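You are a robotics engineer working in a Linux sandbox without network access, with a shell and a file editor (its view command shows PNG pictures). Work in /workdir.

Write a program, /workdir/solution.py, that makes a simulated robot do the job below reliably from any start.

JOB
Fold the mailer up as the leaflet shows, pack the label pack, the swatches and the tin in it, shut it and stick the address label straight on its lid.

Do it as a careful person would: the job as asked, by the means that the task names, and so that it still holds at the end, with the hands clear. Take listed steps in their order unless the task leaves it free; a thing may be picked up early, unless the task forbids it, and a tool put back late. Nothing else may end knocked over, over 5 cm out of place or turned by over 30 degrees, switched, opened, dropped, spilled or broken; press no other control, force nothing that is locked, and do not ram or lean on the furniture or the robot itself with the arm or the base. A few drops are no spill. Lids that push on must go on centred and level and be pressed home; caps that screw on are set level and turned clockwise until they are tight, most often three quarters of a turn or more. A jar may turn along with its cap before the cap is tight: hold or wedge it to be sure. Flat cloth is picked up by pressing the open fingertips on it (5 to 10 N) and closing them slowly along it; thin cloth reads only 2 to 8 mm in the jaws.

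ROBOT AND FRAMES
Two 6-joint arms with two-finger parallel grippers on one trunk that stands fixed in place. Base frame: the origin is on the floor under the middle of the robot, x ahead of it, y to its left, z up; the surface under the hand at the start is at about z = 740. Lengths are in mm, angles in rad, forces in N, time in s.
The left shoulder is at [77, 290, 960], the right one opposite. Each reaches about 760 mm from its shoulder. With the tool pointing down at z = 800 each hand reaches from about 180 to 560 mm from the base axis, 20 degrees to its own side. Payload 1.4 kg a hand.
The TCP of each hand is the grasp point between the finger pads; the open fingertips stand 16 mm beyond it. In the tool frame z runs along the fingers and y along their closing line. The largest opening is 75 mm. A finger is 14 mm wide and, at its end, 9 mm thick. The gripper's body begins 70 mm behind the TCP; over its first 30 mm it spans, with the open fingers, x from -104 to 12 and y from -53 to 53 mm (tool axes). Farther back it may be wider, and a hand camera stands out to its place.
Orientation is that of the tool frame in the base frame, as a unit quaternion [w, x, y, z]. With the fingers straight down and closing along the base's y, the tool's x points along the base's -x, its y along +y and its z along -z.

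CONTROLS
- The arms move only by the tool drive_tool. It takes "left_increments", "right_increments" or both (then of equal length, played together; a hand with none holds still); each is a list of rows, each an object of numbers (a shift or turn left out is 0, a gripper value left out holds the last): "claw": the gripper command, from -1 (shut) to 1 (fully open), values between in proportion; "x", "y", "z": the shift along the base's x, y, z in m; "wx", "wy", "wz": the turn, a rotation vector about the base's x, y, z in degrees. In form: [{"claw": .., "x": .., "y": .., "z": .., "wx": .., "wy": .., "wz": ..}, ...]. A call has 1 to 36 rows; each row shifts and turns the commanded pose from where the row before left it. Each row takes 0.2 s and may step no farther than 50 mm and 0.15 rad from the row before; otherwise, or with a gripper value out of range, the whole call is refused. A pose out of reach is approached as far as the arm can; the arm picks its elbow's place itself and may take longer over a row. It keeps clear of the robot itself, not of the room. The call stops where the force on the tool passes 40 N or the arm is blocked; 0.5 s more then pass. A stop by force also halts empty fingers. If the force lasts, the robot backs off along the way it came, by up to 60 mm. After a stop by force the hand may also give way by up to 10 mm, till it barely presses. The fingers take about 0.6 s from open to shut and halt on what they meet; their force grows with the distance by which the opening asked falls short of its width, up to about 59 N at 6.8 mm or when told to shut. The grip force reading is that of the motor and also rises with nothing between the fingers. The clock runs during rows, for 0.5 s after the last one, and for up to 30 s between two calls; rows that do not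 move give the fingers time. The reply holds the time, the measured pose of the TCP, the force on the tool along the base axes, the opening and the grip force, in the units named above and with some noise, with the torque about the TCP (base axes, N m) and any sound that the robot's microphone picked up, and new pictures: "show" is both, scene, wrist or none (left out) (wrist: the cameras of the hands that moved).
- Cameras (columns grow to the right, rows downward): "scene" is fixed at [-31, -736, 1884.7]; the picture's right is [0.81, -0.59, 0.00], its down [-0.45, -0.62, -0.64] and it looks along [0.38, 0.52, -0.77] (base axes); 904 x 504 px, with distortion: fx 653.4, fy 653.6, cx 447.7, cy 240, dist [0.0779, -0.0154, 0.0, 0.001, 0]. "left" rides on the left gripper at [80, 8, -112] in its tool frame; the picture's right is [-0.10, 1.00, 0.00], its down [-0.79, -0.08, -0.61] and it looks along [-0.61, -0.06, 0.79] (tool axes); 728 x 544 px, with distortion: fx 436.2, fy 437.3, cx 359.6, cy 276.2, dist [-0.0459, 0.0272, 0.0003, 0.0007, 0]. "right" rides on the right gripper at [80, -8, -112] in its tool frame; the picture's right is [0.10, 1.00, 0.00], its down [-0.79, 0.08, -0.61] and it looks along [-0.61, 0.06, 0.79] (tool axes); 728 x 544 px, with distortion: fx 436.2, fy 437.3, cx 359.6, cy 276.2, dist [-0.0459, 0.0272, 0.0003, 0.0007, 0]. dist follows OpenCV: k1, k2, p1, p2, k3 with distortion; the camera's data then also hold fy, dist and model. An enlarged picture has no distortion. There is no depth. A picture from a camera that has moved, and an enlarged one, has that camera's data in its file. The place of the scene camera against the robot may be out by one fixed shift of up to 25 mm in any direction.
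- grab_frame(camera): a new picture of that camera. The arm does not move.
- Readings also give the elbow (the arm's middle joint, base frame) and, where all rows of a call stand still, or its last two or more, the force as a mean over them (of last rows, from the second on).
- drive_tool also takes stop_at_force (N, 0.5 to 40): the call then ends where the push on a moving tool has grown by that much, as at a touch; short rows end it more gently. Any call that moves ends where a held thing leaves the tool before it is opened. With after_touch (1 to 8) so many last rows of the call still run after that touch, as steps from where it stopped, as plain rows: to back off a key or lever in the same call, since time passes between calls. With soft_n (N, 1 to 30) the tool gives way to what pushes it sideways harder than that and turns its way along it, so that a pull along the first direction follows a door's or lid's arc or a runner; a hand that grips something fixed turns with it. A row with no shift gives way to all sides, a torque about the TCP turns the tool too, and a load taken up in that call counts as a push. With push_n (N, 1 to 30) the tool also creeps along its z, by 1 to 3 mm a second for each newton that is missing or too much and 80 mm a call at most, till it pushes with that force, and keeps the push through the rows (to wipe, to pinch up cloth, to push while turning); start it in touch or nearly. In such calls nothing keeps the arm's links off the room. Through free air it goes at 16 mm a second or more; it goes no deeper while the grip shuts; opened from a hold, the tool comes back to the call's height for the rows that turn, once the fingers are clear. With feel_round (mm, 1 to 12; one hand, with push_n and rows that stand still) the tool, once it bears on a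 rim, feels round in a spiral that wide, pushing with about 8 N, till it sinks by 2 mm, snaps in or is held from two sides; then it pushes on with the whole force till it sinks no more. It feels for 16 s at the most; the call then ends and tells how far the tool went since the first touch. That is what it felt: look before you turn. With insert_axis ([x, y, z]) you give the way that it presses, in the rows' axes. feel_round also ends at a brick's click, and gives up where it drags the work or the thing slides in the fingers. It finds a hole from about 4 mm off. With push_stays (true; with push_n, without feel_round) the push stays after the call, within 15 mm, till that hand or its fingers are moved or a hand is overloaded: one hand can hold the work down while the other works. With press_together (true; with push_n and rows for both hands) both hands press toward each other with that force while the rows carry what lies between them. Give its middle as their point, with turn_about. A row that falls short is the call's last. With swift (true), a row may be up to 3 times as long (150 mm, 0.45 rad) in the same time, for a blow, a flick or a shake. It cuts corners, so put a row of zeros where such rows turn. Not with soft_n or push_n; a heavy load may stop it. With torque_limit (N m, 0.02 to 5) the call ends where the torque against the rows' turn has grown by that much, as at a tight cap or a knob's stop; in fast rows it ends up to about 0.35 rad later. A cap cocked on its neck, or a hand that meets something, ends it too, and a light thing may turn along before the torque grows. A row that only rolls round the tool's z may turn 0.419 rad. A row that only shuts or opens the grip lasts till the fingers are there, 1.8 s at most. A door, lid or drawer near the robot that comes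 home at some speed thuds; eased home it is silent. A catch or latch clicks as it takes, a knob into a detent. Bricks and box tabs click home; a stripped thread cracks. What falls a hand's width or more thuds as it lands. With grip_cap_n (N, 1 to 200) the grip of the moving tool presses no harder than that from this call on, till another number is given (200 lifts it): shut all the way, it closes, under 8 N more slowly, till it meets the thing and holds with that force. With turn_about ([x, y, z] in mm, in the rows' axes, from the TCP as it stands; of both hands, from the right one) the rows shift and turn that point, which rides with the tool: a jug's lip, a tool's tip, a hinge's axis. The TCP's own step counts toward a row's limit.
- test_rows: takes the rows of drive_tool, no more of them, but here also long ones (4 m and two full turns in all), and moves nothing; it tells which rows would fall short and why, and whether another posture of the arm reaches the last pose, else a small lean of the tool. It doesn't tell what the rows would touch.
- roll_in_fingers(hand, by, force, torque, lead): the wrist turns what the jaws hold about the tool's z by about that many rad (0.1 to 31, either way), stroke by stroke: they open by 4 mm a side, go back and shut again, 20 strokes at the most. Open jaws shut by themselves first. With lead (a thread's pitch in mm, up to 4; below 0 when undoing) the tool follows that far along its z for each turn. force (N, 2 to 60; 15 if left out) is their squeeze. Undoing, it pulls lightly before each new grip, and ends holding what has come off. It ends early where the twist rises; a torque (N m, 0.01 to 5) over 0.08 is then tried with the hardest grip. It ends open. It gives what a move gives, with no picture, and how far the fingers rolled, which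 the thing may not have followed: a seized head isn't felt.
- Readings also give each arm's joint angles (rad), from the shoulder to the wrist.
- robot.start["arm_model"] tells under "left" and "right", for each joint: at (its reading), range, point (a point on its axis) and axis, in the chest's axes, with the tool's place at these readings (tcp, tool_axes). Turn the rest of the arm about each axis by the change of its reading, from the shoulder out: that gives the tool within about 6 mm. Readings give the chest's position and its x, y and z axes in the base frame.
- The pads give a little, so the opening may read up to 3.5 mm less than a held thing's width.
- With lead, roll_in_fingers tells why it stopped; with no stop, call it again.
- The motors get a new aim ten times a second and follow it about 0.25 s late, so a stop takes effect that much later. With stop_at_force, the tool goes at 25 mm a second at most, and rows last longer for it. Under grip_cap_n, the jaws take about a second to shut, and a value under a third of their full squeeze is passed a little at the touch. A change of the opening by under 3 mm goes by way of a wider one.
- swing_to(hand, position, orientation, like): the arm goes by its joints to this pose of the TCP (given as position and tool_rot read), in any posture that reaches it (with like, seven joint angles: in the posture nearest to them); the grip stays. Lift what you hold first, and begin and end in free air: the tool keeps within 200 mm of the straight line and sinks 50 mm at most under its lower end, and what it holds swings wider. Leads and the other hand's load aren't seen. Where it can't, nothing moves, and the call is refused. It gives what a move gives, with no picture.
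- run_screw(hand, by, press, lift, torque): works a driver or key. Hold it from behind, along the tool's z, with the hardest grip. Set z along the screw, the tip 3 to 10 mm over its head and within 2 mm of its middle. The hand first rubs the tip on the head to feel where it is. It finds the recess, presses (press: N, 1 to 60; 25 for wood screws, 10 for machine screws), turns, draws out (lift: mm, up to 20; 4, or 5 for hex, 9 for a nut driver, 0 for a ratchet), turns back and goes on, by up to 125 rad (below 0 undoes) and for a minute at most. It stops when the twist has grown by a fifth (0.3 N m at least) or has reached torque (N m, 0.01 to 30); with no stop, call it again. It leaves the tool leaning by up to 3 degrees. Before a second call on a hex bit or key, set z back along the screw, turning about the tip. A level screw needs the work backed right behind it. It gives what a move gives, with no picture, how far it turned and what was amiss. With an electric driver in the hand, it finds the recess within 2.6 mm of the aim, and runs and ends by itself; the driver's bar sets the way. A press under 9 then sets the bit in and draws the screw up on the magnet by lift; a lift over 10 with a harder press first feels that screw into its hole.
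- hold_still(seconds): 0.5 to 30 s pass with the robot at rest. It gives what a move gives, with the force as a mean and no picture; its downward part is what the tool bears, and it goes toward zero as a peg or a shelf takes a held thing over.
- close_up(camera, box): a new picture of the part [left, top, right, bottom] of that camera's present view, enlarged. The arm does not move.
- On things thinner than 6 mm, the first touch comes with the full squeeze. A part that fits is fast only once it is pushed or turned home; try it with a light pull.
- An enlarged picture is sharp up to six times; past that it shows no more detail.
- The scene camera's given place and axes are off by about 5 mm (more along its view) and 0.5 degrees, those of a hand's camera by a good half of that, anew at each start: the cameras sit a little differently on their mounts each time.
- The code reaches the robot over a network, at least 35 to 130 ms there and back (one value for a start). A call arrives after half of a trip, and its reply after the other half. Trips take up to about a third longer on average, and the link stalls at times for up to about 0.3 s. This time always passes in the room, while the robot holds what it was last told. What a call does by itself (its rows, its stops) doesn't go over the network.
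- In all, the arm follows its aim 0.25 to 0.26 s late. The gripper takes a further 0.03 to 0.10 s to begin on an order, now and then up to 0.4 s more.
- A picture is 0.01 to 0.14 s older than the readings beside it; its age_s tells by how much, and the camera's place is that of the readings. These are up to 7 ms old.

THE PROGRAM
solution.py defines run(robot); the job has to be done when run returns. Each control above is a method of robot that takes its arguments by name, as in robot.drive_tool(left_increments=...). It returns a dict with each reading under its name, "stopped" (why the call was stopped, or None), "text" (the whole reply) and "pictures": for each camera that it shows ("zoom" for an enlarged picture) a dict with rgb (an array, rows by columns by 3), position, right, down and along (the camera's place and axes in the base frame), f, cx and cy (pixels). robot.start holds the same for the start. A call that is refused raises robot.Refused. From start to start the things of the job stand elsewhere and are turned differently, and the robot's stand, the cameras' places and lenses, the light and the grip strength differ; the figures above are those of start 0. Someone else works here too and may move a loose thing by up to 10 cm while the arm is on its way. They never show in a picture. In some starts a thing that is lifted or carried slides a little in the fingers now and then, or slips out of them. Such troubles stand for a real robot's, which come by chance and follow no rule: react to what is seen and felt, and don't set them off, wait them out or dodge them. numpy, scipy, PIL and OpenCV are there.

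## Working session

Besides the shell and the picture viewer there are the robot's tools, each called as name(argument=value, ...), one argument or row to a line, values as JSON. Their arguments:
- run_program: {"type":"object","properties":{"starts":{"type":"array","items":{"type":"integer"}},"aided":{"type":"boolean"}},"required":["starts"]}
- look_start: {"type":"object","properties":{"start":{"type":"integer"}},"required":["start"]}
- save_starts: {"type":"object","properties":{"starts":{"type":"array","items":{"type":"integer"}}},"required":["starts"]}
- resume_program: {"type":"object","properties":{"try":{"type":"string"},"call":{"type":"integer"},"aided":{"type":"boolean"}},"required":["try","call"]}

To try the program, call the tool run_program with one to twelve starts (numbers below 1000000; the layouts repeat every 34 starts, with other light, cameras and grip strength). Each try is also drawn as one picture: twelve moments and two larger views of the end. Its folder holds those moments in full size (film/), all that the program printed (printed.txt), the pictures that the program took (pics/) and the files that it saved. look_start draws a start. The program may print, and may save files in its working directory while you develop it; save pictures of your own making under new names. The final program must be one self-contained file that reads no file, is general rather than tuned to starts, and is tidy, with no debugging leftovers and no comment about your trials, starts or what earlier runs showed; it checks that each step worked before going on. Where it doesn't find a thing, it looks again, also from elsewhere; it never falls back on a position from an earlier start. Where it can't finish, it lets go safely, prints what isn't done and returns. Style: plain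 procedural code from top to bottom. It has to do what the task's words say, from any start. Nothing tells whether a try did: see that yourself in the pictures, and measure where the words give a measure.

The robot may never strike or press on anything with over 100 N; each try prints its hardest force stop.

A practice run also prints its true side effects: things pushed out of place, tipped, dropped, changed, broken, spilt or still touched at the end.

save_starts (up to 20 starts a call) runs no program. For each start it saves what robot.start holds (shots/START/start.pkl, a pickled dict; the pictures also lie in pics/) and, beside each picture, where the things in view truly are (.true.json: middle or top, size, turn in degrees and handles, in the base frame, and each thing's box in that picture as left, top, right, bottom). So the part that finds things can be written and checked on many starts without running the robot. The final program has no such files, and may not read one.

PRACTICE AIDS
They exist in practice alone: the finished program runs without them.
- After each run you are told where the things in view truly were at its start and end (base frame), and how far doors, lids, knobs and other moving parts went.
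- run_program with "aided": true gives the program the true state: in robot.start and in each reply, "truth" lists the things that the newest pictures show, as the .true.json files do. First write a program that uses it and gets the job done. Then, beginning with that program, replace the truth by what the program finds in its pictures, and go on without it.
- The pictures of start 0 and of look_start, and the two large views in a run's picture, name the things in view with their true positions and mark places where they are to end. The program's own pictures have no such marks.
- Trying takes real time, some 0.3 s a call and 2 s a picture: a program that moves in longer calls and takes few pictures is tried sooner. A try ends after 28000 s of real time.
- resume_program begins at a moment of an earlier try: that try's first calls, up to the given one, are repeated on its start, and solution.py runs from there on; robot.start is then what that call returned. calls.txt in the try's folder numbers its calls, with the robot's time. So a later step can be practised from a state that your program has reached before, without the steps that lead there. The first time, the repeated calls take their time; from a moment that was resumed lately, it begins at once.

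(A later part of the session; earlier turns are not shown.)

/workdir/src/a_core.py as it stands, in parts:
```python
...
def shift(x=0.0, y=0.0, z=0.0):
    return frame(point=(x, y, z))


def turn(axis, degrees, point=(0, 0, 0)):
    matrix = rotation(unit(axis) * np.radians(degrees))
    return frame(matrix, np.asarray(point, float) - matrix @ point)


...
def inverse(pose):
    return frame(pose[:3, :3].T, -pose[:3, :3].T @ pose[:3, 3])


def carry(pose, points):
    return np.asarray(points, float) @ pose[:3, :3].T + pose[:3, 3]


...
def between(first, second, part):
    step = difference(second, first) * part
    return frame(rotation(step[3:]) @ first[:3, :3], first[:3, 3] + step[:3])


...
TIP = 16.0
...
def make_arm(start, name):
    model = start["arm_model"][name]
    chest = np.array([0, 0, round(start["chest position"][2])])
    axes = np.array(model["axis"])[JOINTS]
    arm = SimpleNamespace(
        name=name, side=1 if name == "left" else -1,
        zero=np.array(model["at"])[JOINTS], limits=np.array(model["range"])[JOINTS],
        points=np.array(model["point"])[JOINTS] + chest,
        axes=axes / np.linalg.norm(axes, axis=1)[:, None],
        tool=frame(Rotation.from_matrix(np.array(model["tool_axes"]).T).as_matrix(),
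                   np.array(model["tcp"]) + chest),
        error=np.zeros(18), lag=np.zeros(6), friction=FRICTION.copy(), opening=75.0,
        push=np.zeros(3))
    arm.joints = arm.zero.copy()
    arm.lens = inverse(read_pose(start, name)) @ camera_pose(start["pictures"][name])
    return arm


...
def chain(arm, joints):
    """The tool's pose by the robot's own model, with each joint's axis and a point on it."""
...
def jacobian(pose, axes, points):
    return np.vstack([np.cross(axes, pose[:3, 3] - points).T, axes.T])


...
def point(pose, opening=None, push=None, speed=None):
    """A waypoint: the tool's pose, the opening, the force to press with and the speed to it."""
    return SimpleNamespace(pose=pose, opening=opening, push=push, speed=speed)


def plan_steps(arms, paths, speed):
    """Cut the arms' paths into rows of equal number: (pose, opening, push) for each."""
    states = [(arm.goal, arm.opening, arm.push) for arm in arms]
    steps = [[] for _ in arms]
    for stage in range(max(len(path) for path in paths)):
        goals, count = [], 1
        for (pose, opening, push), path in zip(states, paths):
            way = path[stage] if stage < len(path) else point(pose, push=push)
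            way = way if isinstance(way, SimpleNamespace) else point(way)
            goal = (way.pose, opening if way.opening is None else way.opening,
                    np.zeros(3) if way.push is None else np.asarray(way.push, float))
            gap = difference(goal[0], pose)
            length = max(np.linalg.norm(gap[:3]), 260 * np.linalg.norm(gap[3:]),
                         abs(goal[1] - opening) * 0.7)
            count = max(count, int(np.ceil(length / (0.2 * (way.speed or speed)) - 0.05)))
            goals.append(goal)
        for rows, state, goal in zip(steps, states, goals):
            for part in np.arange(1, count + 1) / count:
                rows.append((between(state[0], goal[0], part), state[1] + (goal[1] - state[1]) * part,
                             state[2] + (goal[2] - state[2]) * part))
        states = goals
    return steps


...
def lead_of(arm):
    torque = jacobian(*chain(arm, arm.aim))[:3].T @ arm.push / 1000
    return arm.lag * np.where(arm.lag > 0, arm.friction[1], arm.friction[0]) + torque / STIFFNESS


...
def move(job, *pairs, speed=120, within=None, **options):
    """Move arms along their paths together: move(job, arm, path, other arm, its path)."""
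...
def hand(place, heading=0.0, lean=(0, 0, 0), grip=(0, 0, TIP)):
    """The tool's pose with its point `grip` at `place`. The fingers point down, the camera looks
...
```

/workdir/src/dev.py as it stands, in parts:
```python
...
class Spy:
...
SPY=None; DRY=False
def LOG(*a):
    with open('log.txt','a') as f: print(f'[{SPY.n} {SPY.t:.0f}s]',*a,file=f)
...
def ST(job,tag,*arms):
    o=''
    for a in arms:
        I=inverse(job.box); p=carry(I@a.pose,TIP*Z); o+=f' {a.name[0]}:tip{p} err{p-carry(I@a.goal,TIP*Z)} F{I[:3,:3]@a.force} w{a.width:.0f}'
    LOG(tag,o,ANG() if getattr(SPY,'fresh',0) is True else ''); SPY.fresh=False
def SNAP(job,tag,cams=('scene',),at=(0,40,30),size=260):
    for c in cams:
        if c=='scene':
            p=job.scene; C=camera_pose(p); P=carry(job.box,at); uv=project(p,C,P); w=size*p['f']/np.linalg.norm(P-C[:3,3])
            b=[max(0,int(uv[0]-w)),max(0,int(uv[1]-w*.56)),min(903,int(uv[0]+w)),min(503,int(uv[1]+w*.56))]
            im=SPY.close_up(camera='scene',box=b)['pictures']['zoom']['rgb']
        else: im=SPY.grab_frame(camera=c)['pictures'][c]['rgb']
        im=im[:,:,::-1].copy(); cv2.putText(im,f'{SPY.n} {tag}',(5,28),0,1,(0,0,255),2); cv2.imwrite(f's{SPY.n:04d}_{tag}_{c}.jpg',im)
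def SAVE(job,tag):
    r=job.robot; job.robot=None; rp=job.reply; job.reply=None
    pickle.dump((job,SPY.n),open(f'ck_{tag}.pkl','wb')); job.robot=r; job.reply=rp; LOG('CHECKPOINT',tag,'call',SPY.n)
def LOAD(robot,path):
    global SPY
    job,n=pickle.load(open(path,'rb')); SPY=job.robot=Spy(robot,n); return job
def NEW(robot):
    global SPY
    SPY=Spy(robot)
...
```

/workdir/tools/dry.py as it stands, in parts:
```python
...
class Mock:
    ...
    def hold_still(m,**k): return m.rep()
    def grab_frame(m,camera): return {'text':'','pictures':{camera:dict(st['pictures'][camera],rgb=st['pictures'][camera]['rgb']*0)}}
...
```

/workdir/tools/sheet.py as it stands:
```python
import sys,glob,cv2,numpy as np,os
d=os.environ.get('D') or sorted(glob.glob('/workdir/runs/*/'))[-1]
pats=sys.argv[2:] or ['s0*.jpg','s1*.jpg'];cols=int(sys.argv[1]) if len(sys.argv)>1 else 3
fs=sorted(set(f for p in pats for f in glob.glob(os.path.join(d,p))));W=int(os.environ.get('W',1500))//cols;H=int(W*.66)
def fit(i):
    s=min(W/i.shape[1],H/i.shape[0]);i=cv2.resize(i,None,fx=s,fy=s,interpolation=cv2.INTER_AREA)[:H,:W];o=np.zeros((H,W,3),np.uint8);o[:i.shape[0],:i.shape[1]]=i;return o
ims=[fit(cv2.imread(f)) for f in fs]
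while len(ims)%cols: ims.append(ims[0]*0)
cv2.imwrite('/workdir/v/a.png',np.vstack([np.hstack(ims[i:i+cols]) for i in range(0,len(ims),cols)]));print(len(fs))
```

```bash
cd /workdir; cat > src/x4.py <<'E'
def run(robot):
    job=LOAD(robot,'/workdir/runs/010_start7/ck_cal.pkl'); L,R=job.arms
    SPY.grab_frame(camera='scene')
    B=job.box; V=B[:3,1]
    F=lambda z:B@hand((-45,-89,z),0,(0,-3,0))
    move(job,L,[point(F(40),75),point(F(10),speed=40)],within=1); ST(job,'above',L)
    move(job,L,point(F(2),push=-5*Z),speed=15); SNAP(job,'down',['left']); ST(job,'down',L)
    move(job,L,point(F(2),65,push=-5*Z),speed=10); SNAP(job,'pre',['left']); ST(job,'pre',L)
    for a,w in((3,62),(8,61),(15,60),(25,60),(40,60),(55,60)):
        move(job,L,point(B@turn(X,-a,(0,-59,3))@inverse(B)@F(2),w,push=-5*Z),speed=25); SNAP(job,a,['left']); ST(job,a,L)
    SAVE(job,'up')
    move(job,L,point(L.goal,75)); move(job,L,shift(z=40)@L.goal);SNAP(job,'rel',['left']);ST(job,'rel',L)
    SPY.hold_still(seconds=5); SNAP(job,'rel',['left']);ST(job,'rel3',L)
E
./mk x4.py; python3 tools/dry.py 7
```

```text
[43 15s] 25  l:tip[-44.7 -83.3  -0.7] err[  0.3   3.4 -15.4] F[0. 0. 0.] w60 
time 14.799999999999985Traceback (most recent call last):
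  File "/workdir/tools/dry.py", line 65, in <module>
    try: G['run'](m)
         ~~~~~~~~^^^
  File "solution.py", line 562, in run
    move(job,L,point(B@turn(X,-a,(0,-59,3))@inverse(B)@F(2),w,push=-5*Z),speed=25); SNAP(job,a,['left']); ST(job,a,L)
    ~~~~^^^^^^^^^^^^^^^^^^^^^^^^^^^^^^^^^^^^^^^^^^^^^^^^^^^^^^^^^^^^^^^^^^^^^^^^^^
  File "solution.py", line 263, in move
    send(job, arms, [joint_commands(arm, own) for arm, own in zip(arms, steps)], **options)
                     ~~~~~~~~~~~~~~^^^^^^^^^^
  File "solution.py", line 218, in joint_commands
    raise Trouble(f"the {arm.name} hand cannot reach {np.round(pose[:3, 3])}")
sol.Trouble: the left hand cannot reach [288. -42. 772.]
```

resume_program(
  try="runs/010_start7",
  call=29,
  aided=true,
)

```text
start 7: the program crashed; ended at 76 s after 18 calls; force stops 0; side effects: sample box is still touched; picture: runs/017_start7/film.png
truly, at the start (base frame, mm): mailer middle [362.0, -96.0, 741.0], turned -94.0 degrees; label pack middle [389.0, 230.0, 748.0], turned -74.0 degrees; mailer inside top [366.0, -96.0, 743.0], turned -94.0 degrees; address label middle [540.0, -438.0, 815.0], turned -63.0 degrees; mailer left front ear middle [282.0, 31.0, 741.0], turned to -0.0 degrees (shut 90.0, open 0.0); mailer right outer wall middle [353.0, -226.0, 741.0], turned to -0.0 degrees (shut 90.0, open 0.0); mailer right wall top middle [351.0, -260.0, 741.0], turned to 0.0 degrees (shut 90.0, open 0.0); mailer right front ear middle [265.0, -210.0, 741.0], turned to -0.0 degrees (shut 90.0, open 0.0); mailer left outer wall middle [372.0, 34.0, 741.0], turned to -0.0 degrees (shut 90.0, open 0.0); mailer right back ear middle [443.0, -223.0, 741.0], turned to 0.0 degrees (shut 90.0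, open 0.0); mailer left wall top middle [374.0, 69.0, 741.0], turned to 0.0 degrees (shut 90.0, open 0.0); mailer right inner wall middle [348.0, -295.0, 741.0], turned to 0.0 degrees (shut 90.0, open 0.0); mailer left inner wall middle [377.0, 103.0, 741.0], turned to 0.0 degrees (shut 90.0, open 0.0); mailer front wall middle [272.0, -89.0, 741.0], turned to 0.0 degrees (shut 90.0, open 0.0); mailer back wall middle [453.0, -102.0, 741.0], turned to -0.0 degrees (shut 90.0, open 0.0); mailer left back ear middle [460.0, 19.0, 741.0], turned to 0.0 degrees (shut 90.0, open 0.0)
truly, at the end (base frame, mm): mailer middle [362.0, -96.0, 741.0], turned -94.0 degrees; label pack middle [389.0, 230.0, 748.0], turned -74.0 degrees; mailer inside top [366.0, -96.0, 743.0], turned -94.0 degrees; swatches middle [363.0, 394.0, 748.0], turned -22.0 degrees; tin middle [265.0, -374.0, 748.0], turned 79.0 degrees; address label middle [540.0, -438.0, 815.0], turned -63.0 degrees; mailer front wall middle [272.0, -90.0, 742.0], turned to 0.0 degrees (shut 90.0, open 0.0); mailer left front ear middle [281.0, 31.0, 742.0], turned to 0.0 degrees (shut 90.0, open 0.0); mailer left outer wall middle [371.0, 34.0, 742.0], turned to 0.0 degrees (shut 90.0, open 0.0); mailer left wall top middle [373.0, 69.0, 742.0], turned to -0.0 degrees (shut 90.0, open 0.0); mailer right front ear middle [264.0, -211.0, 742.0], turned to 0.0 degrees (shut 90.0, open 0.0); mailer left inner wall middle [376.0, 103.0, 742.0], turned to -0.0 degrees (shut 90.0, open 0.0); mailer back wall middle [452.0, -102.0, 742.0], turned to -0.0 degrees (shut 90.0, open 0.0); mailer right inner wall middle [348.0, -295.0, 742.0], turned to 0.0 degrees (shut 90.0, open 0.0); mailer left back ear middle [459.0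, 19.0, 742.0], turned to 0.0 degrees (shut 90.0, open 0.0); mailer right outer wall middle [353.0, -226.0, 742.0], turned to 0.0 degrees (shut 90.0, open 0.0)
truly, parts that move: mailer left front ear turns from 90 (shut) to 0 (open) degrees: -0 at the start, -0 to -0 on the way, 0 at the end; mailer right outer wall turns from 90 (shut) to 0 (open) degrees: -0 at the start, -0 to -0 on the way, 0 at the end; mailer right wall top turns from 90 (shut) to 0 (open) degrees: 0 at the start, 0 to 0 on the way, 0 at the end; mailer right front ear turns from 90 (shut) to 0 (open) degrees: -0 at the start, -0 to -0 on the way, 0 at the end; mailer left outer wall turns from 90 (shut) to 0 (open) degrees: -0 at the start, -0 to -0 on the way, 0 at the end; mailer right back ear turns from 90 (shut) to 0 (open) degrees: 0 at the start, 0 to 0 on the way, 0 at the end; mailer left wall top turns from 90 (shut) to 0 (open) degrees: 0 at the start, 0 to 0 on the way, -0 at the end; mailer right inner wall turns from 90 (shut) to 0 (open) degrees: 0 at the start, 0 to 0 on the way, 0 at the end
Traceback (most recent call last):
  File "solution.py", line 562, in run
    move(job,L,point(B@turn(X,-a,(0,-59,3))@inverse(B)@F(2),w,push=-5*Z),speed=25); SNAP(job,a,['left']); ST(job,a,L)
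    ~~~~^^^^^^^^^^^^^^^^^^^^^^^^^^^^^^^^^^^^^^^^^^^^^^^^^^^^^^^^^^^^^^^^^^^^^^^^^^
  File "solution.py", line 263, in move
    send(job, arms, [joint_commands(arm, own) for arm, own in zip(arms, steps)], **options)
                     ~~~~~~~~~~~~~~^^^^^^^^^^
  File "solution.py", line 218, in joint_commands
    raise Trouble(f"the {arm.name} hand cannot reach {np.round(pose[:3, 3])}")
<run_path>.Trouble: the left hand cannot reach [288. -42. 772.]
```

```bash
cd /workdir; cat $(./last)log.txt; W=1350 python3 tools/sheet.py 3
```

```text
[35 64s] above  l:tip[-46.7 -89.8   9.8] err[-1.7 -0.8 -0.2] F[-1.6 -1.3  0.5] w75  box=[362, -96, 741],-94,t0
[37 65s] down  l:tip[-43.3 -88.2   2.9] err[1.7 0.8 0.9] F[ 3.3  2.1 11.1] w75  box=[362, -96, 741],-94,t0
[39 67s] pre  l:tip[-43.8 -91.8   2.2] err[ 1.2 -2.8  0.2] F[ 2.5  1.6 11.9] w65  box=[362, -96, 741],-94,t0
[41 69s] 3  l:tip[-44.  -91.2   3.3] err[ 1.  -2.2 -0.3] F[-2.8 -2.9  4.1] w63  box=[362, -96, 741],-94,t0
[43 70s] 8  l:tip[-44.  -91.3   6. ] err[ 1.  -2.5 -0.2] F[-3.2 -3.2  5.4] w62  box=[362, -96, 741],-94,t0
[45 73s] 15  l:tip[-44.1 -90.4  10.9] err[ 0.9 -2.2  1.1] F[-2.8 -3.2  4.9] w60  box=[362, -96, 741],-94,t0
[47 76s] 25  l:tip[-44.6 -88.3  17.3] err[ 0.4 -1.7  2.6] F[-4.1 -3.9  6.1] w60  box=[362, -96, 741],-94,t0
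6
```

View /workdir/v/a.png

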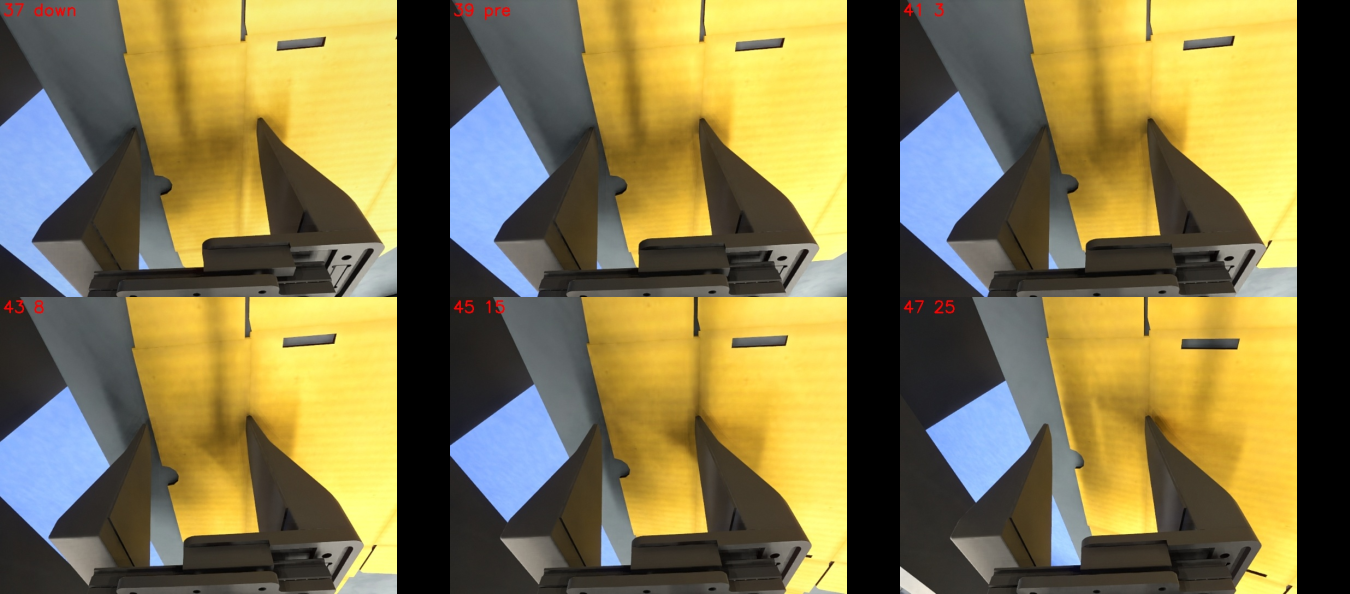

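```bash
cd /workdir; python3 - <<'E'
p='src/a_core.py';s=open(p).read()
s=s.replace('''    torque = jacobian(*chain(arm, arm.aim))[:3].T @ arm.push / 1000
''','''    pose, axes, points = chain(arm, arm.aim)
    torque = np.cross(axes, carry(pose, arm.touch) - points) @ arm.push / 1000
''')
s=s.replace("push=np.zeros(3))\n    arm.joints","push=np.zeros(3), touch=TIP * Z)\n    arm.joints")
open(p,'w').write(s)
p='src/dev.py';s=open(p).read()
s=s.replace("SPY=job.robot=Spy(robot,n); return job","SPY=job.robot=Spy(robot,n)\n    for a in job.arms: a.__dict__.setdefault('touch',TIP*Z)\n    return job")
open(p,'w').write(s)
E
cat > src/x4.py <<'E'
def run(robot):
    job=LOAD(robot,'/workdir/runs/010_start7/ck_cal.pkl'); L,R=job.arms
    SPY.grab_frame(camera='scene')
    B=job.box; V=B[:3,1]
    F=lambda z:B@hand((-70,-87,z),0,(0,-2.5,0))
    move(job,L,[point(F(40),75),point(F(10),speed=40)],within=1); ST(job,'above',L)
    L.touch=np.array([0,35,16.])
    move(job,L,point(F(2),push=-6*Z),speed=15); SNAP(job,'down',['left']); ST(job,'down',L)
    for w in (68,63,58):
        move(job,L,point(F(2),w,push=-6*Z),speed=10); SNAP(job,'pre',['left']); ST(job,'pre',L); LOG(job.reply['left_grasp_force'])
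    for a,w in((2,56),(4,54),(8,52),(15,50),(25,50)):
        move(job,L,point(B@turn(X,-a,(0,-59,3))@inverse(B)@F(2),w,push=-6*Z),speed=25); SNAP(job,a,['left']); ST(job,a,L); LOG(job.reply['left_grasp_force'])
    SAVE(job,'up')
    move(job,L,point(L.goal,75)); move(job,L,shift(z=40)@L.goal);SNAP(job,'rel',['left']);ST(job,'rel',L)
    SPY.hold_still(seconds=5); SNAP(job,'rel',['left']);ST(job,'rel3',L)
E
./mk x4.py; python3 tools/dry.py 7
```

```text
[49 17s] CHECKPOINT up call 49
[50 17s]    !! hands 113 table 4
[54 19s] rel3  l:tip[-69.8 -84.7  53.8] err[ 0.2  0.1 -0.1] F[0. 0. 0.] w75 
time 18.799999999999983
```

resume_program(
  try="runs/010_start7",
  call=29,
  aided=true,
)

```text
start 7: the program ran to its end; ended at 88 s after 29 calls; force stops 0; side effects: none; picture: runs/018_start7/film.png
truly, at the start (base frame, mm): mailer middle [362.0, -96.0, 741.0], turned -94.0 degrees; label pack middle [389.0, 230.0, 748.0], turned -74.0 degrees; mailer inside top [366.0, -96.0, 743.0], turned -94.0 degrees; address label middle [540.0, -438.0, 815.0], turned -63.0 degrees; mailer left front ear middle [282.0, 31.0, 741.0], turned to -0.0 degrees (shut 90.0, open 0.0); mailer right outer wall middle [353.0, -226.0, 741.0], turned to -0.0 degrees (shut 90.0, open 0.0); mailer right wall top middle [351.0, -260.0, 741.0], turned to 0.0 degrees (shut 90.0, open 0.0); mailer right front ear middle [265.0, -210.0, 741.0], turned to -0.0 degrees (shut 90.0, open 0.0); mailer left outer wall middle [372.0, 34.0, 741.0], turned to -0.0 degrees (shut 90.0, open 0.0); mailer right back ear middle [443.0, -223.0, 741.0], turned to 0.0 degrees (shut 90.0, open 0.0); mailer left wall top middle [374.0, 69.0, 741.0], turned to 0.0 degrees (shut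 90.0, open 0.0); mailer right inner wall middle [348.0, -295.0, 741.0], turned to 0.0 degrees (shut 90.0, open 0.0); mailer left inner wall middle [377.0, 103.0, 741.0], turned to 0.0 degrees (shut 90.0, open 0.0); mailer front wall middle [272.0, -89.0, 741.0], turned to 0.0 degrees (shut 90.0, open 0.0); mailer back wall middle [453.0, -102.0, 741.0], turned to -0.0 degrees (shut 90.0, open 0.0); mailer left back ear middle [460.0, 19.0, 741.0], turned to 0.0 degrees (shut 90.0, open 0.0)
truly, at the end (base frame, mm): mailer middle [365.0, -97.0, 742.0], turned -94.0 degrees; mailer inside top [369.0, -97.0, 743.0], turned -94.0 degrees; swatches middle [363.0, 394.0, 748.0], turned -22.0 degrees; tin middle [265.0, -374.0, 748.0], turned 79.0 degrees; address label middle [540.0, -438.0, 815.0], turned -63.0 degrees; mailer left front ear middle [285.0, 30.0, 742.0], turned to 0.1 degrees (shut 90.0, open 0.0); mailer front wall middle [275.0, -90.0, 742.0], turned to 0.2 degrees (shut 90.0, open 0.0); mailer left outer wall middle [374.0, 33.0, 742.0], turned to 0.1 degrees (shut 90.0, open 0.0); mailer left wall top middle [377.0, 67.0, 742.0], turned to -0.0 degrees (shut 90.0, open 0.0); mailer left inner wall middle [379.0, 102.0, 742.0], turned to -0.0 degrees (shut 90.0, open 0.0); mailer right inner wall middle [350.0, -296.0, 742.0], turned to -0.0 degrees (shut 90.0, open 0.0); mailer left back ear middle [463.0, 17.0, 742.0], turned to 0.0 degrees (shut 90.0, open 0.0); mailer right wall top middle [352.0, -261.0, 742.0], turned to -0.0 degrees (shut 90.0, open 0.0); mailer back wall middle [455.0, -104.0, 742.0], turned to -0.1 degrees (shut 90.0, open 0.0); mailer right front ear middle [267.0, -211.0, 742.0], turned to 0.0 degrees (shut 90.0, open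 0.0); mailer right outer wall middle [355.0, -227.0, 742.0], turned to 0.1 degrees (shut 90.0, open 0.0)
truly, parts that move: mailer left front ear turns from 90 (shut) to 0 (open) degrees: -0 at the start, -0 to 0.1 on the way, 0.1 at the end; mailer right outer wall turns from 90 (shut) to 0 (open) degrees: -0 at the start, -0 to 0.1 on the way, 0.1 at the end; mailer right wall top turns from 90 (shut) to 0 (open) degrees: 0 at the start, 0 to 0 on the way, -0 at the end; mailer right front ear turns from 90 (shut) to 0 (open) degrees: -0 at the start, -0 to -0 on the way, 0 at the end; mailer left outer wall turns from 90 (shut) to 0 (open) degrees: -0 at the start, -0 to 0.2 on the way, 0.1 at the end; mailer right back ear turns from 90 (shut) to 0 (open) degrees: 0 at the start, 0 to 0 on the way, 0 at the end; mailer left wall top turns from 90 (shut) to 0 (open) degrees: 0 at the start, 0 to 0 on the way, -0 at the end; mailer right inner wall turns from 90 (shut) to 0 (open) degrees: 0 at the start, 0 to 0 on the way, -0 at the end
```

```bash
cd /workdir; cat $(./last)log.txt; W=1350 python3 tools/sheet.py 4
```

```text
[35 64s] above  l:tip[-71.3 -86.5  11.6] err[-1.3  0.5  1.6] F[ 3.2  1.7 -0.9] w75  box=[362, -96, 741],-94,t0
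[37 65s] down  l:tip[-73.2 -89.4   1.9] err[-3.2 -2.4 -0.1] F[ 0.9  1.8 12.1] w75  box=[362, -96, 742],-94,t0
[39 67s] pre  l:tip[-73.1 -89.3   1.8] err[-3.1 -2.3 -0.2] F[-0.1  0.3 10. ] w68  box=[361, -96, 742],-94,t0
[39 67s] 1.1
[41 68s] pre  l:tip[-73.3 -89.3   1.9] err[-3.3 -2.3 -0.1] F[ 1.   0.1 11.3] w63  box=[363, -96, 742],-94,t0
[41 68s] 1.0
[43 70s] pre  l:tip[-73.  -90.2   1.8] err[-3.  -3.2 -0.2] F[ 0.4  0.4 10.1] w58  box=[364, -96, 742],-94,t0
[43 70s] 3.4
[45 71s] 2  l:tip[-72.3 -88.8   2.9] err[-2.3 -1.8 -0.1] F[-2.5 -1.2  6.7] w57  box=[365, -97, 742],-95,t0
[45 71s] 5.0
[47 73s] 4  l:tip[-72.1 -89.2   4.5] err[-2.1 -2.2  0.6] F[-2.4 -2.2  7.2] w55  box=[365, -97, 742],-95,t0
[47 73s] 0.0
[49 74s] 8  l:tip[-71.9 -89.3   6.6] err[-1.9 -2.4  0.6] F[-2.2 -1.7  7.1] w53  box=[364, -97, 742],-95,t0
[49 74s] 0.0
[51 77s] 15  l:tip[-71.7 -88.1  10.3] err[-1.7 -1.8  1. ] F[-2.4 -2.1  6.2] w51  box=[364, -97, 742],-94,t0
[51 77s] 0.1
[53 80s] 25  l:tip[-72.1 -86.3  16. ] err[-2.1 -1.5  2.1] F[-2.4 -3.1  6.2] w51  box=[364, -97, 742],-94,t0
[53 80s] 0.0
[53 80s] CHECKPOINT up call 53
[56 82s] rel  l:tip[-65.5 -87.9  53.6] err[ 4.5 -3.1 -0.4] F[-0.5  0.1 -0.2] w75  box=[365, -97, 742],-94,t0
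[58 88s] rel3  l:tip[-65.5 -87.9  53.6] err[ 4.5 -3.1 -0.4] F[-0.5  0.1 -0.2] w75  box=[365, -97, 742],-94,t0
11
```

View /workdir/v/a.png

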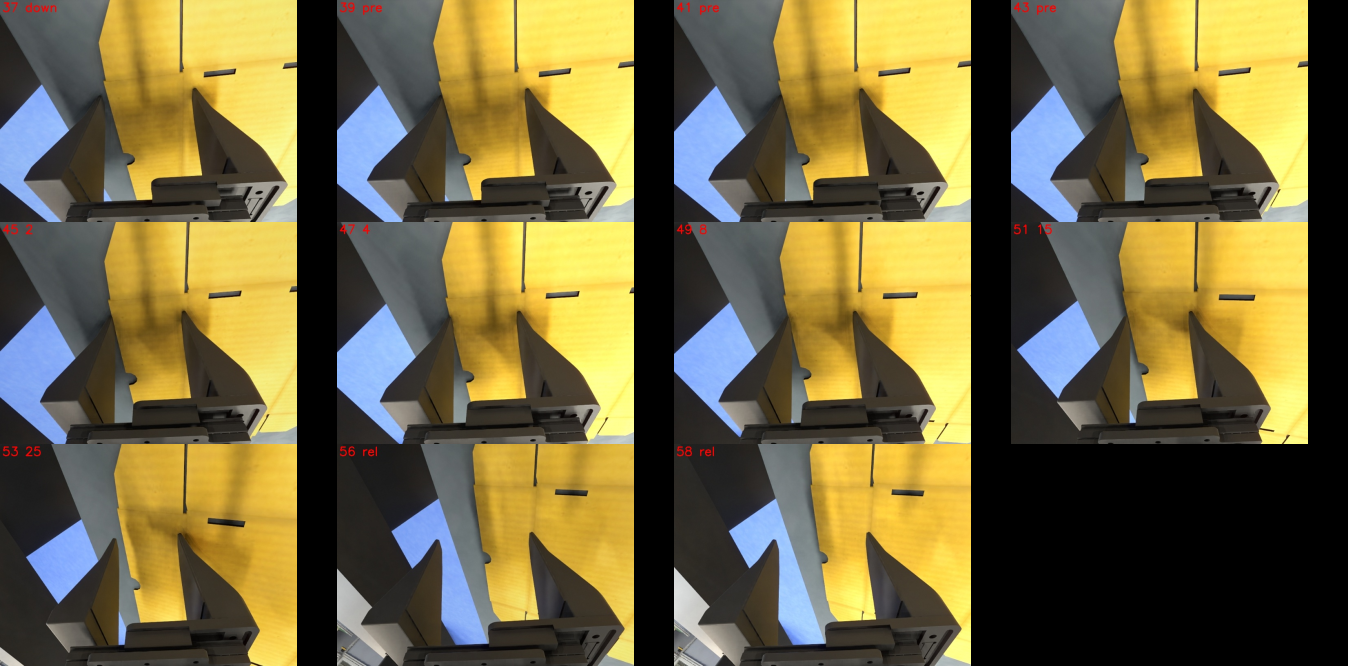

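```bash
cd /workdir; python3 - <<'E'
p='src/a_core.py';s=open(p).read()
s=s.replace('''            length = max(np.linalg.norm(gap[:3]), 260 * np.linalg.norm(gap[3:]),
                         abs(goal[1] - opening) * 0.7)
''','''            length = max(np.linalg.norm(gap[:3]), 260 * np.linalg.norm(gap[3:]))
''')
s=s.replace('''                rows.append((between(state[0], goal[0], part), state[1] + (goal[1] - state[1]) * part,
                             state[2] + (goal[2] - state[2]) * part))''','''                rows.append((between(state[0], goal[0], part), goal[1], state[2] + (goal[2] - state[2]) * part))''')
open(p,'w').write(s)
E
cat > src/x4.py <<'E'
def run(robot):
    job=LOAD(robot,'/workdir/runs/010_start7/ck_cal.pkl'); L,R=job.arms
    SPY.grab_frame(camera='scene')
    B=job.box; V=B[:3,1]
    F=lambda z:B@hand((-70,-86,z),0,(0,-2.5,0))
    move(job,L,[point(F(40),75),point(F(10),speed=40)],within=1); ST(job,'above',L)
    L.touch=np.array([0,35,16.]); P=-12*Z
    move(job,L,point(F(2),push=P),speed=15); SNAP(job,'down',['left']); ST(job,'down',L)
    move(job,L,[point(F(2),0,push=P)]*8,grip_cap_n=7); SNAP(job,'pre',['left']); ST(job,'pre',L); LOG(job.reply['left_grasp_force'])
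    for a in(1,2,4,8,15,25):
        move(job,L,point(B@turn(X,-a,(0,-56,3))@inverse(B)@F(2),push=P),speed=15); SNAP(job,a,['left']); ST(job,a,L); LOG(job.reply['left_grasp_force'])
    SAVE(job,'up')
    move(job,L,point(L.goal,75)); move(job,L,shift(z=40)@L.goal);SNAP(job,'rel',['left']);ST(job,'rel',L)
E
./mk x4.py; python3 tools/dry.py 7
```

```text
[31 5s] above  l:tip[-70.  -85.8  10. ] err[-0.   0.2  0. ] F[0. 0. 0.] w75 
[32 5s]    !! hands 125 table -5
--
[47 20s] CHECKPOINT up call 47
[48 20s]    !! hands 114 table -2
[50 22s] rel  l:tip[-69.8 -83.2  54.5] err[ 0.2  0.4 -0.2] F[0. 0. 0.] w75 
time 21.599999999999973
```

resume_program(
  try="runs/010_start7",
  call=29,
  aided=true,
)

```text
start 7: the program ran to its end; ended at 88 s after 25 calls; force stops 0; side effects: none; picture: runs/019_start7/film.png
truly, at the start (base frame, mm): mailer middle [362.0, -96.0, 741.0], turned -94.0 degrees; label pack middle [389.0, 230.0, 748.0], turned -74.0 degrees; mailer inside top [366.0, -96.0, 743.0], turned -94.0 degrees; address label middle [540.0, -438.0, 815.0], turned -63.0 degrees; mailer left front ear middle [282.0, 31.0, 741.0], turned to -0.0 degrees (shut 90.0, open 0.0); mailer right outer wall middle [353.0, -226.0, 741.0], turned to -0.0 degrees (shut 90.0, open 0.0); mailer right wall top middle [351.0, -260.0, 741.0], turned to 0.0 degrees (shut 90.0, open 0.0); mailer right front ear middle [265.0, -210.0, 741.0], turned to -0.0 degrees (shut 90.0, open 0.0); mailer left outer wall middle [372.0, 34.0, 741.0], turned to -0.0 degrees (shut 90.0, open 0.0); mailer right back ear middle [443.0, -223.0, 741.0], turned to 0.0 degrees (shut 90.0, open 0.0); mailer left wall top middle [374.0, 69.0, 741.0], turned to 0.0 degrees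 (shut 90.0, open 0.0); mailer right inner wall middle [348.0, -295.0, 741.0], turned to 0.0 degrees (shut 90.0, open 0.0); mailer left inner wall middle [377.0, 103.0, 741.0], turned to 0.0 degrees (shut 90.0, open 0.0); mailer front wall middle [272.0, -89.0, 741.0], turned to 0.0 degrees (shut 90.0, open 0.0); mailer back wall middle [453.0, -102.0, 741.0], turned to -0.0 degrees (shut 90.0, open 0.0); mailer left back ear middle [460.0, 19.0, 741.0], turned to 0.0 degrees (shut 90.0, open 0.0)
truly, at the end (base frame, mm): mailer middle [354.0, -95.0, 742.0], turned -94.0 degrees; mailer inside top [358.0, -96.0, 743.0], turned -94.0 degrees; swatches middle [363.0, 394.0, 748.0], turned -22.0 degrees; tin middle [265.0, -374.0, 748.0], turned 79.0 degrees; address label middle [540.0, -438.0, 815.0], turned -63.0 degrees; mailer left front ear middle [273.0, 31.0, 742.0], turned to 0.0 degrees (shut 90.0, open 0.0); mailer front wall middle [264.0, -89.0, 742.0], turned to 0.1 degrees (shut 90.0, open 0.0); mailer left outer wall middle [363.0, 34.0, 742.0], turned to 0.1 degrees (shut 90.0, open 0.0); mailer left wall top middle [365.0, 69.0, 742.0], turned to 0.0 degrees (shut 90.0, open 0.0); mailer left inner wall middle [367.0, 103.0, 742.0], turned to 0.0 degrees (shut 90.0, open 0.0); mailer left back ear middle [451.0, 20.0, 742.0], turned to 0.0 degrees (shut 90.0, open 0.0); mailer right inner wall middle [341.0, -294.0, 742.0], turned to -0.0 degrees (shut 90.0, open 0.0); mailer back wall middle [445.0, -101.0, 742.0], turned to -0.0 degrees (shut 90.0, open 0.0); mailer right wall top middle [343.0, -260.0, 742.0], turned to -0.0 degrees (shut 90.0, open 0.0); mailer right front ear middle [257.0, -210.0, 742.0], turned to 0.0 degrees (shut 90.0,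 open 0.0); mailer right outer wall middle [346.0, -225.0, 742.0], turned to 0.1 degrees (shut 90.0, open 0.0)
truly, parts that move: mailer left front ear turns from 90 (shut) to 0 (open) degrees: -0 at the start, -0 to -0 on the way, 0 at the end; mailer right outer wall turns from 90 (shut) to 0 (open) degrees: -0 at the start, -0 to 0.1 on the way, 0.1 at the end; mailer right wall top turns from 90 (shut) to 0 (open) degrees: 0 at the start, 0 to 0 on the way, -0 at the end; mailer right front ear turns from 90 (shut) to 0 (open) degrees: -0 at the start, -0 to -0 on the way, 0 at the end; mailer left outer wall turns from 90 (shut) to 0 (open) degrees: -0 at the start, -0 to 0.1 on the way, 0.1 at the end; mailer right back ear turns from 90 (shut) to 0 (open) degrees: 0 at the start, 0 to 0 on the way, 0 at the end; mailer left wall top turns from 90 (shut) to 0 (open) degrees: 0 at the start, 0 to 0 on the way, 0 at the end; mailer right inner wall turns from 90 (shut) to 0 (open) degrees: 0 at the start, 0 to 0 on the way, -0 at the end
```

```bash
cd /workdir; cat $(./last)log.txt; W=1350 python3 tools/sheet.py 4
```

```text
[35 64s] above  l:tip[-70.4 -86.6   9.7] err[-0.4 -0.6 -0.3] F[ 3.2  1.3 -0.8] w75  box=[362, -96, 741],-94,t0
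[37 65s] down  l:tip[-69.8 -92.7   1.5] err[ 0.2 -6.7 -0.5] F[-0.2 -0.9 17. ] w75  box=[362, -96, 741],-94,t0
[39 72s] pre  l:tip[-69.6 -91.3   1.4] err[ 0.4 -5.3 -0.6] F[-0.3 -1.1 17.2] w62  box=[362, -96, 742],-94,t0
[39 72s] 5.1
[41 73s] 1  l:tip[-69.5 -90.9   1.5] err[ 0.5 -4.9 -1.1] F[-1.  -2.5 13.4] w62 F=2 box=[362, -96, 742],-94,t0
[41 73s] 4.7
[43 74s] 2  l:tip[-69.4 -90.8   2.1] err[ 0.6 -4.8 -1. ] F[-1.4 -2.5 12.4] w62 F=3 box=[362, -96, 742],-94,t0
[43 74s] 4.9
[45 76s] 4  l:tip[-69.2 -90.4   3.5] err[ 0.8 -4.4 -0.5] F[-2.2 -3.1 13. ] w62 F=5 box=[362, -96, 742],-94,t0
[45 76s] 4.3
[47 78s] 8  l:tip[-69.4 -90.5   5.5] err[ 0.6 -4.6 -0.7] F[-2.8 -2.5 12.5] w62 F=8 box=[362, -96, 741],-94,t0
[47 78s] 4.1
[49 81s] 15  l:tip[-68.7 -82.2   7. ] err[ 1.3  3.  -2.8] F[-2.4 -0.6 10.6] w35  box=[359, -96, 742],-94,t0
[49 81s] 0.1
[51 85s] 25  l:tip[-67.4 -75.9   5. ] err[ 2.6  7.7 -9.8] F[-2.  -0.9 10.1] w0  box=[352, -96, 742],-94,t0
[51 85s] 20.9
[51 85s] CHECKPOINT up call 51
[54 88s] rel  l:tip[-66.  -89.9  52.7] err[ 4.  -6.3 -2.1] F[ 0.1 -1.5 -0.1] w75  box=[354, -95, 742],-94,t0
9
```

```bash
cd /workdir; cat > src/x4.py <<'E'
def run(robot):
    job=LOAD(robot,'/workdir/runs/010_start7/ck_cal.pkl'); L,R=job.arms
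    SPY.grab_frame(camera='scene')
    B=job.box; V=B[:3,1]
    def trial(A,F,w,side,axis,pivot,angles,N,cap):
        P=-N*Z; n=A.name
        move(job,A,[point(shift(z=40)@F,w),point(shift(z=8)@F,speed=40)],within=1,speed=200,grip_cap_n=cap); ST(job,'above',A)
        A.touch=np.array([0,side*w/2,16.])
        move(job,A,[point(F,push=-2*Z),point(F,push=P),point(F,push=P)],speed=15); ST(job,'down',A)
        move(job,A,point(F,0,push=P)); ST(job,'pre',A); LOG(job.reply[n+'_grasp_force'])
        for a in angles:
            move(job,A,point(B@turn(axis,a,pivot)@inverse(B)@F,push=P),speed=60); SNAP(job,a,[n]); ST(job,a,A); LOG(job.reply[n+'_grasp_force'])
        move(job,A,point(A.goal,75,push=P/3));SNAP(job,'rel',[n]);ST(job,'rel',A)
        move(job,A,shift(z=60)@A.goal);SPY.hold_still(seconds=3);SNAP(job,'rel',[n]);ST(job,'rel',A)
    home=R.goal
    trial(R,B@hand((-120,-85,2),90,(-2.5,0,0)),66,-1,Y,(-92,0,3),(20,40,60),12,7)
    move(job,R,home,speed=200)
    trial(L,B@hand((-50,-86,2),0,(0,-2.5,0)),75,1,-X,(0,-56,3),(12,22),20,13)
E
./mk x4.py; python3 tools/dry.py 7
```

```text
[33 5s] above  r:tip[-120.  -85.   10.] err[ 0.  0. -0.] F[0. 0. 0.] w66 
[34 5s]    !! hands 130 table -2
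--
[39 12s] 0
[40 12s]    !! hands 288 table -13
--
[41 14s] 0
[42 14s]    !! hands 305 table -33
[43 15s] rel  r:tip[-90.  -99.4  -2. ] err[ 16.9 -14.4 -28.8] F[0. 0. 0.] w75 
[44 15s]    !! hands 249 table 3
--
[48 22s] above  l:tip[-50.  -85.8  10. ] err[-0.   0.2  0. ] F[0. 0. 0.] w75 
[49 22s]    !! hands 104 table -30
[49 24s] down  l:tip[ -79.1 -120.   -45. ] err[-29.1 -34.  -47. ] F[0. 0. 0.] w75 
[50 24s]    !! hands 140 table -4
--
[50 25s] 0
[51 25s]    !! hands 130 table -3
--
[52 26s] 0
[53 26s]    !! hands 109 table -5
--
[54 28s] 0
[55 28s]    !! hands 103 table -20
[59 30s] rel  l:tip[-48.1 -85.4  73.3] err[ 1.9 -1.2 -0. ] F[0. 0. 0.] w75 
time 29.79999999999996
```

resume_program(
  try="runs/010_start7",
  call=29,
  aided=true,
)

```text
start 7: the program crashed; ended at 77 s after 14 calls; force stops 0; side effects: sample box front is still touched; picture: runs/020_start7/film.png
truly, at the start (base frame, mm): mailer middle [362.0, -96.0, 741.0], turned -94.0 degrees; label pack middle [389.0, 230.0, 748.0], turned -74.0 degrees; mailer inside top [366.0, -96.0, 743.0], turned -94.0 degrees; address label middle [540.0, -438.0, 815.0], turned -63.0 degrees; mailer left front ear middle [282.0, 31.0, 741.0], turned to -0.0 degrees (shut 90.0, open 0.0); mailer right outer wall middle [353.0, -226.0, 741.0], turned to -0.0 degrees (shut 90.0, open 0.0); mailer right wall top middle [351.0, -260.0, 741.0], turned to 0.0 degrees (shut 90.0, open 0.0); mailer right front ear middle [265.0, -210.0, 741.0], turned to -0.0 degrees (shut 90.0, open 0.0); mailer left outer wall middle [372.0, 34.0, 741.0], turned to -0.0 degrees (shut 90.0, open 0.0); mailer right back ear middle [443.0, -223.0, 741.0], turned to 0.0 degrees (shut 90.0, open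 0.0); mailer left wall top middle [374.0, 69.0, 741.0], turned to 0.0 degrees (shut 90.0, open 0.0); mailer right inner wall middle [348.0, -295.0, 741.0], turned to 0.0 degrees (shut 90.0, open 0.0); mailer left inner wall middle [377.0, 103.0, 741.0], turned to 0.0 degrees (shut 90.0, open 0.0); mailer front wall middle [272.0, -89.0, 741.0], turned to 0.0 degrees (shut 90.0, open 0.0); mailer back wall middle [453.0, -102.0, 741.0], turned to -0.0 degrees (shut 90.0, open 0.0); mailer left back ear middle [460.0, 19.0, 741.0], turned to 0.0 degrees (shut 90.0, open 0.0)
truly, at the end (base frame, mm): mailer middle [360.0, -90.0, 742.0], turned -95.0 degrees; label pack middle [389.0, 230.0, 748.0], turned -74.0 degrees; mailer inside top [364.0, -90.0, 743.0], turned -95.0 degrees; swatches middle [363.0, 394.0, 748.0], turned -22.0 degrees; tin middle [265.0, -374.0, 748.0], turned 79.0 degrees; address label middle [540.0, -438.0, 815.0], turned -63.0 degrees; mailer left front ear middle [281.0, 38.0, 744.0], turned to 5.2 degrees (shut 90.0, open 0.0); mailer front wall middle [270.0, -82.0, 741.0], turned to -0.0 degrees (shut 90.0, open 0.0); mailer left outer wall middle [371.0, 40.0, 742.0], turned to 0.0 degrees (shut 90.0, open 0.0); mailer left wall top middle [374.0, 74.0, 742.0], turned to -0.0 degrees (shut 90.0, open 0.0); mailer left inner wall middle [377.0, 108.0, 742.0], turned to -0.0 degrees (shut 90.0, open 0.0); mailer left back ear middle [459.0, 23.0, 742.0], turned to 0.0 degrees (shut 90.0, open 0.0); mailer back wall middle [450.0, -98.0, 741.0], turned to -0.0 degrees (shut 90.0, open 0.0); mailer right outer wall middle [349.0, -220.0, 742.0], turned to -0.0 degrees (shut 90.0, open 0.0); mailer left lid wing middle [549.0, 5.0, 742.0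], turned to 0.0 degrees (shut 90.0, open 0.0); mailer right back ear middle [438.0, -218.0, 742.0], turned to 0.0 degrees (shut 90.0, open 0.0)
truly, parts that move: mailer left front ear turns from 90 (shut) to 0 (open) degrees: -0 at the start, -0 to 5.2 on the way, 5.2 at the end; mailer right outer wall turns from 90 (shut) to 0 (open) degrees: -0 at the start, -0 to -0 on the way, -0 at the end; mailer right wall top turns from 90 (shut) to 0 (open) degrees: 0 at the start, 0 to 0 on the way, 0 at the end; mailer right front ear turns from 90 (shut) to 0 (open) degrees: -0 at the start, -0 to -0 on the way, 0 at the end; mailer left outer wall turns from 90 (shut) to 0 (open) degrees: -0 at the start, -0 to 0.1 on the way, 0 at the end; mailer right back ear turns from 90 (shut) to 0 (open) degrees: 0 at the start, 0 to 0 on the way, 0 at the end; mailer left wall top turns from 90 (shut) to 0 (open) degrees: 0 at the start, 0 to 0 on the way, -0 at the end; mailer right inner wall turns from 90 (shut) to 0 (open) degrees: 0 at the start, 0 to 0 on the way, 0 at the end
Traceback (most recent call last):
  File "solution.py", line 569, in run
    trial(R,B@hand((-120,-85,2),90,(-2.5,0,0)),66,-1,Y,(-92,0,3),(20,40,60),12,7)
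    ~~~~~^^^^^^^^^^^^^^^^^^^^^^^^^^^^^^^^^^^^^^^^^^^^^^^^^^^^^^^^^^^^^^^^^^^^^^^^
  File "solution.py", line 565, in trial
    move(job,A,point(B@turn(axis,a,pivot)@inverse(B)@F,push=P),speed=60); SNAP(job,a,[n]); ST(job,a,A); LOG(job.reply[n+'_grasp_force'])
    ~~~~^^^^^^^^^^^^^^^^^^^^^^^^^^^^^^^^^^^^^^^^^^^^^^^^^^^^^^^^^^^^^^^^
  File "solution.py", line 262, in move
    send(job, arms, [joint_commands(arm, own) for arm, own in zip(arms, steps)], **options)
    ~~~~^^^^^^^^^^^^^^^^^^^^^^^^^^^^^^^^^^^^^^^^^^^^^^^^^^^^^^^^^^^^^^^^^^^^^^^^^^^^^^^^^^^
  File "solution.py", line 254, in send
    raise Trouble("the arm was stopped: " + (reply["stopped"] or "it could not go on"))
<run_path>.Trouble: the arm was stopped: it could not go on
```

```bash
cd /workdir; cat $(./last)log.txt; W=1350 python3 tools/sheet.py 4
```

```text
[35 62s] above  r:tip[-118.5  -86.    10.5] err[ 1.5 -1.   0.5] F[-0.6  1.  -0.1] w66  box=[362, -96, 741],-94,t0
[36 64s] down  r:tip[-120.6  -86.4    2.4] err[-0.6 -1.4  0.4] F[ 4.1  1.8 15.5] w66 
[37 70s] pre  r:tip[-121.4  -86.4    2.3] err[-1.4 -1.4  0.3] F[ 0.3  1.9 17.2] w62 
[37 70s] 9.0
[39 72s] 20  r:tip[-119.   -85.8   13.3] err[-0.3 -0.8  1.7] F[-3.8  0.5 12.4] w56 lfe=5 box=[362, -96, 742],-94,t0
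[39 72s] 0.0
[41 75s] 40  r:tip[-107.6  -85.8   11.2] err[ 6.5 -0.8 -9. ] F[1.7 1.  7.4] w16 lfe=5 box=[361, -91, 742],-95,t0
[41 75s] 0.1
[42 76s]    ~ right hand out of reach, approached as far as the arm can: row 1 (row 1: the arm would meet the robot's body; short by 13.0 mm and 0.052 rad)
2
```

```bash
cd /workdir; cat > src/x4.py <<'E'
def run(robot):
    job=LOAD(robot,'/workdir/runs/010_start7/ck_cal.pkl'); L,R=job.arms
    SPY.grab_frame(camera='scene')
    B=job.box; V=B[:3,1]
    def trial(A,F,w,side,axis,pivot,angles,N,cap):
        P=-N*Z; n=A.name
        move(job,A,[point(shift(z=25)@F,w),point(shift(z=8)@F,speed=40)],within=1.5,speed=200,grip_cap_n=cap); ST(job,'above',A)
        A.touch=np.array([0,side*w/2,16.])
        move(job,A,[point(F,push=-2*Z),point(F,push=P),point(F,push=P)],speed=15); ST(job,'down',A)
        move(job,A,point(F,w-15,push=P)); SNAP(job,'pre',[n]); ST(job,'pre',A); LOG(job.reply[n+'_grasp_force'])
        for a in angles:
            move(job,A,point(B@turn(axis,a,pivot)@inverse(B)@F,push=P),speed=100); SNAP(job,a,[n]); ST(job,a,A); LOG(job.reply[n+'_grasp_force'])
        move(job,A,point(A.goal,75,push=P/3));SNAP(job,'rel',[n]);ST(job,'rel',A)
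        move(job,A,shift(z=30)@A.goal);SPY.hold_still(seconds=2);SNAP(job,'rel',[n]);ST(job,'rel',A)
    for angles in((6,12,18),(10,20,30),(25,45)):
        trial(R,B@hand((-121,-85,2),90,(-2.5,0,0)),68,-1,Y,(-92,0,3),angles,8,4)
    SAVE(job,'ear')
E
./mk x4.py; python3 tools/dry.py 7 | tail -2
```

```text
[73 30s] CHECKPOINT ear call 73
time 30.199999999999974
```

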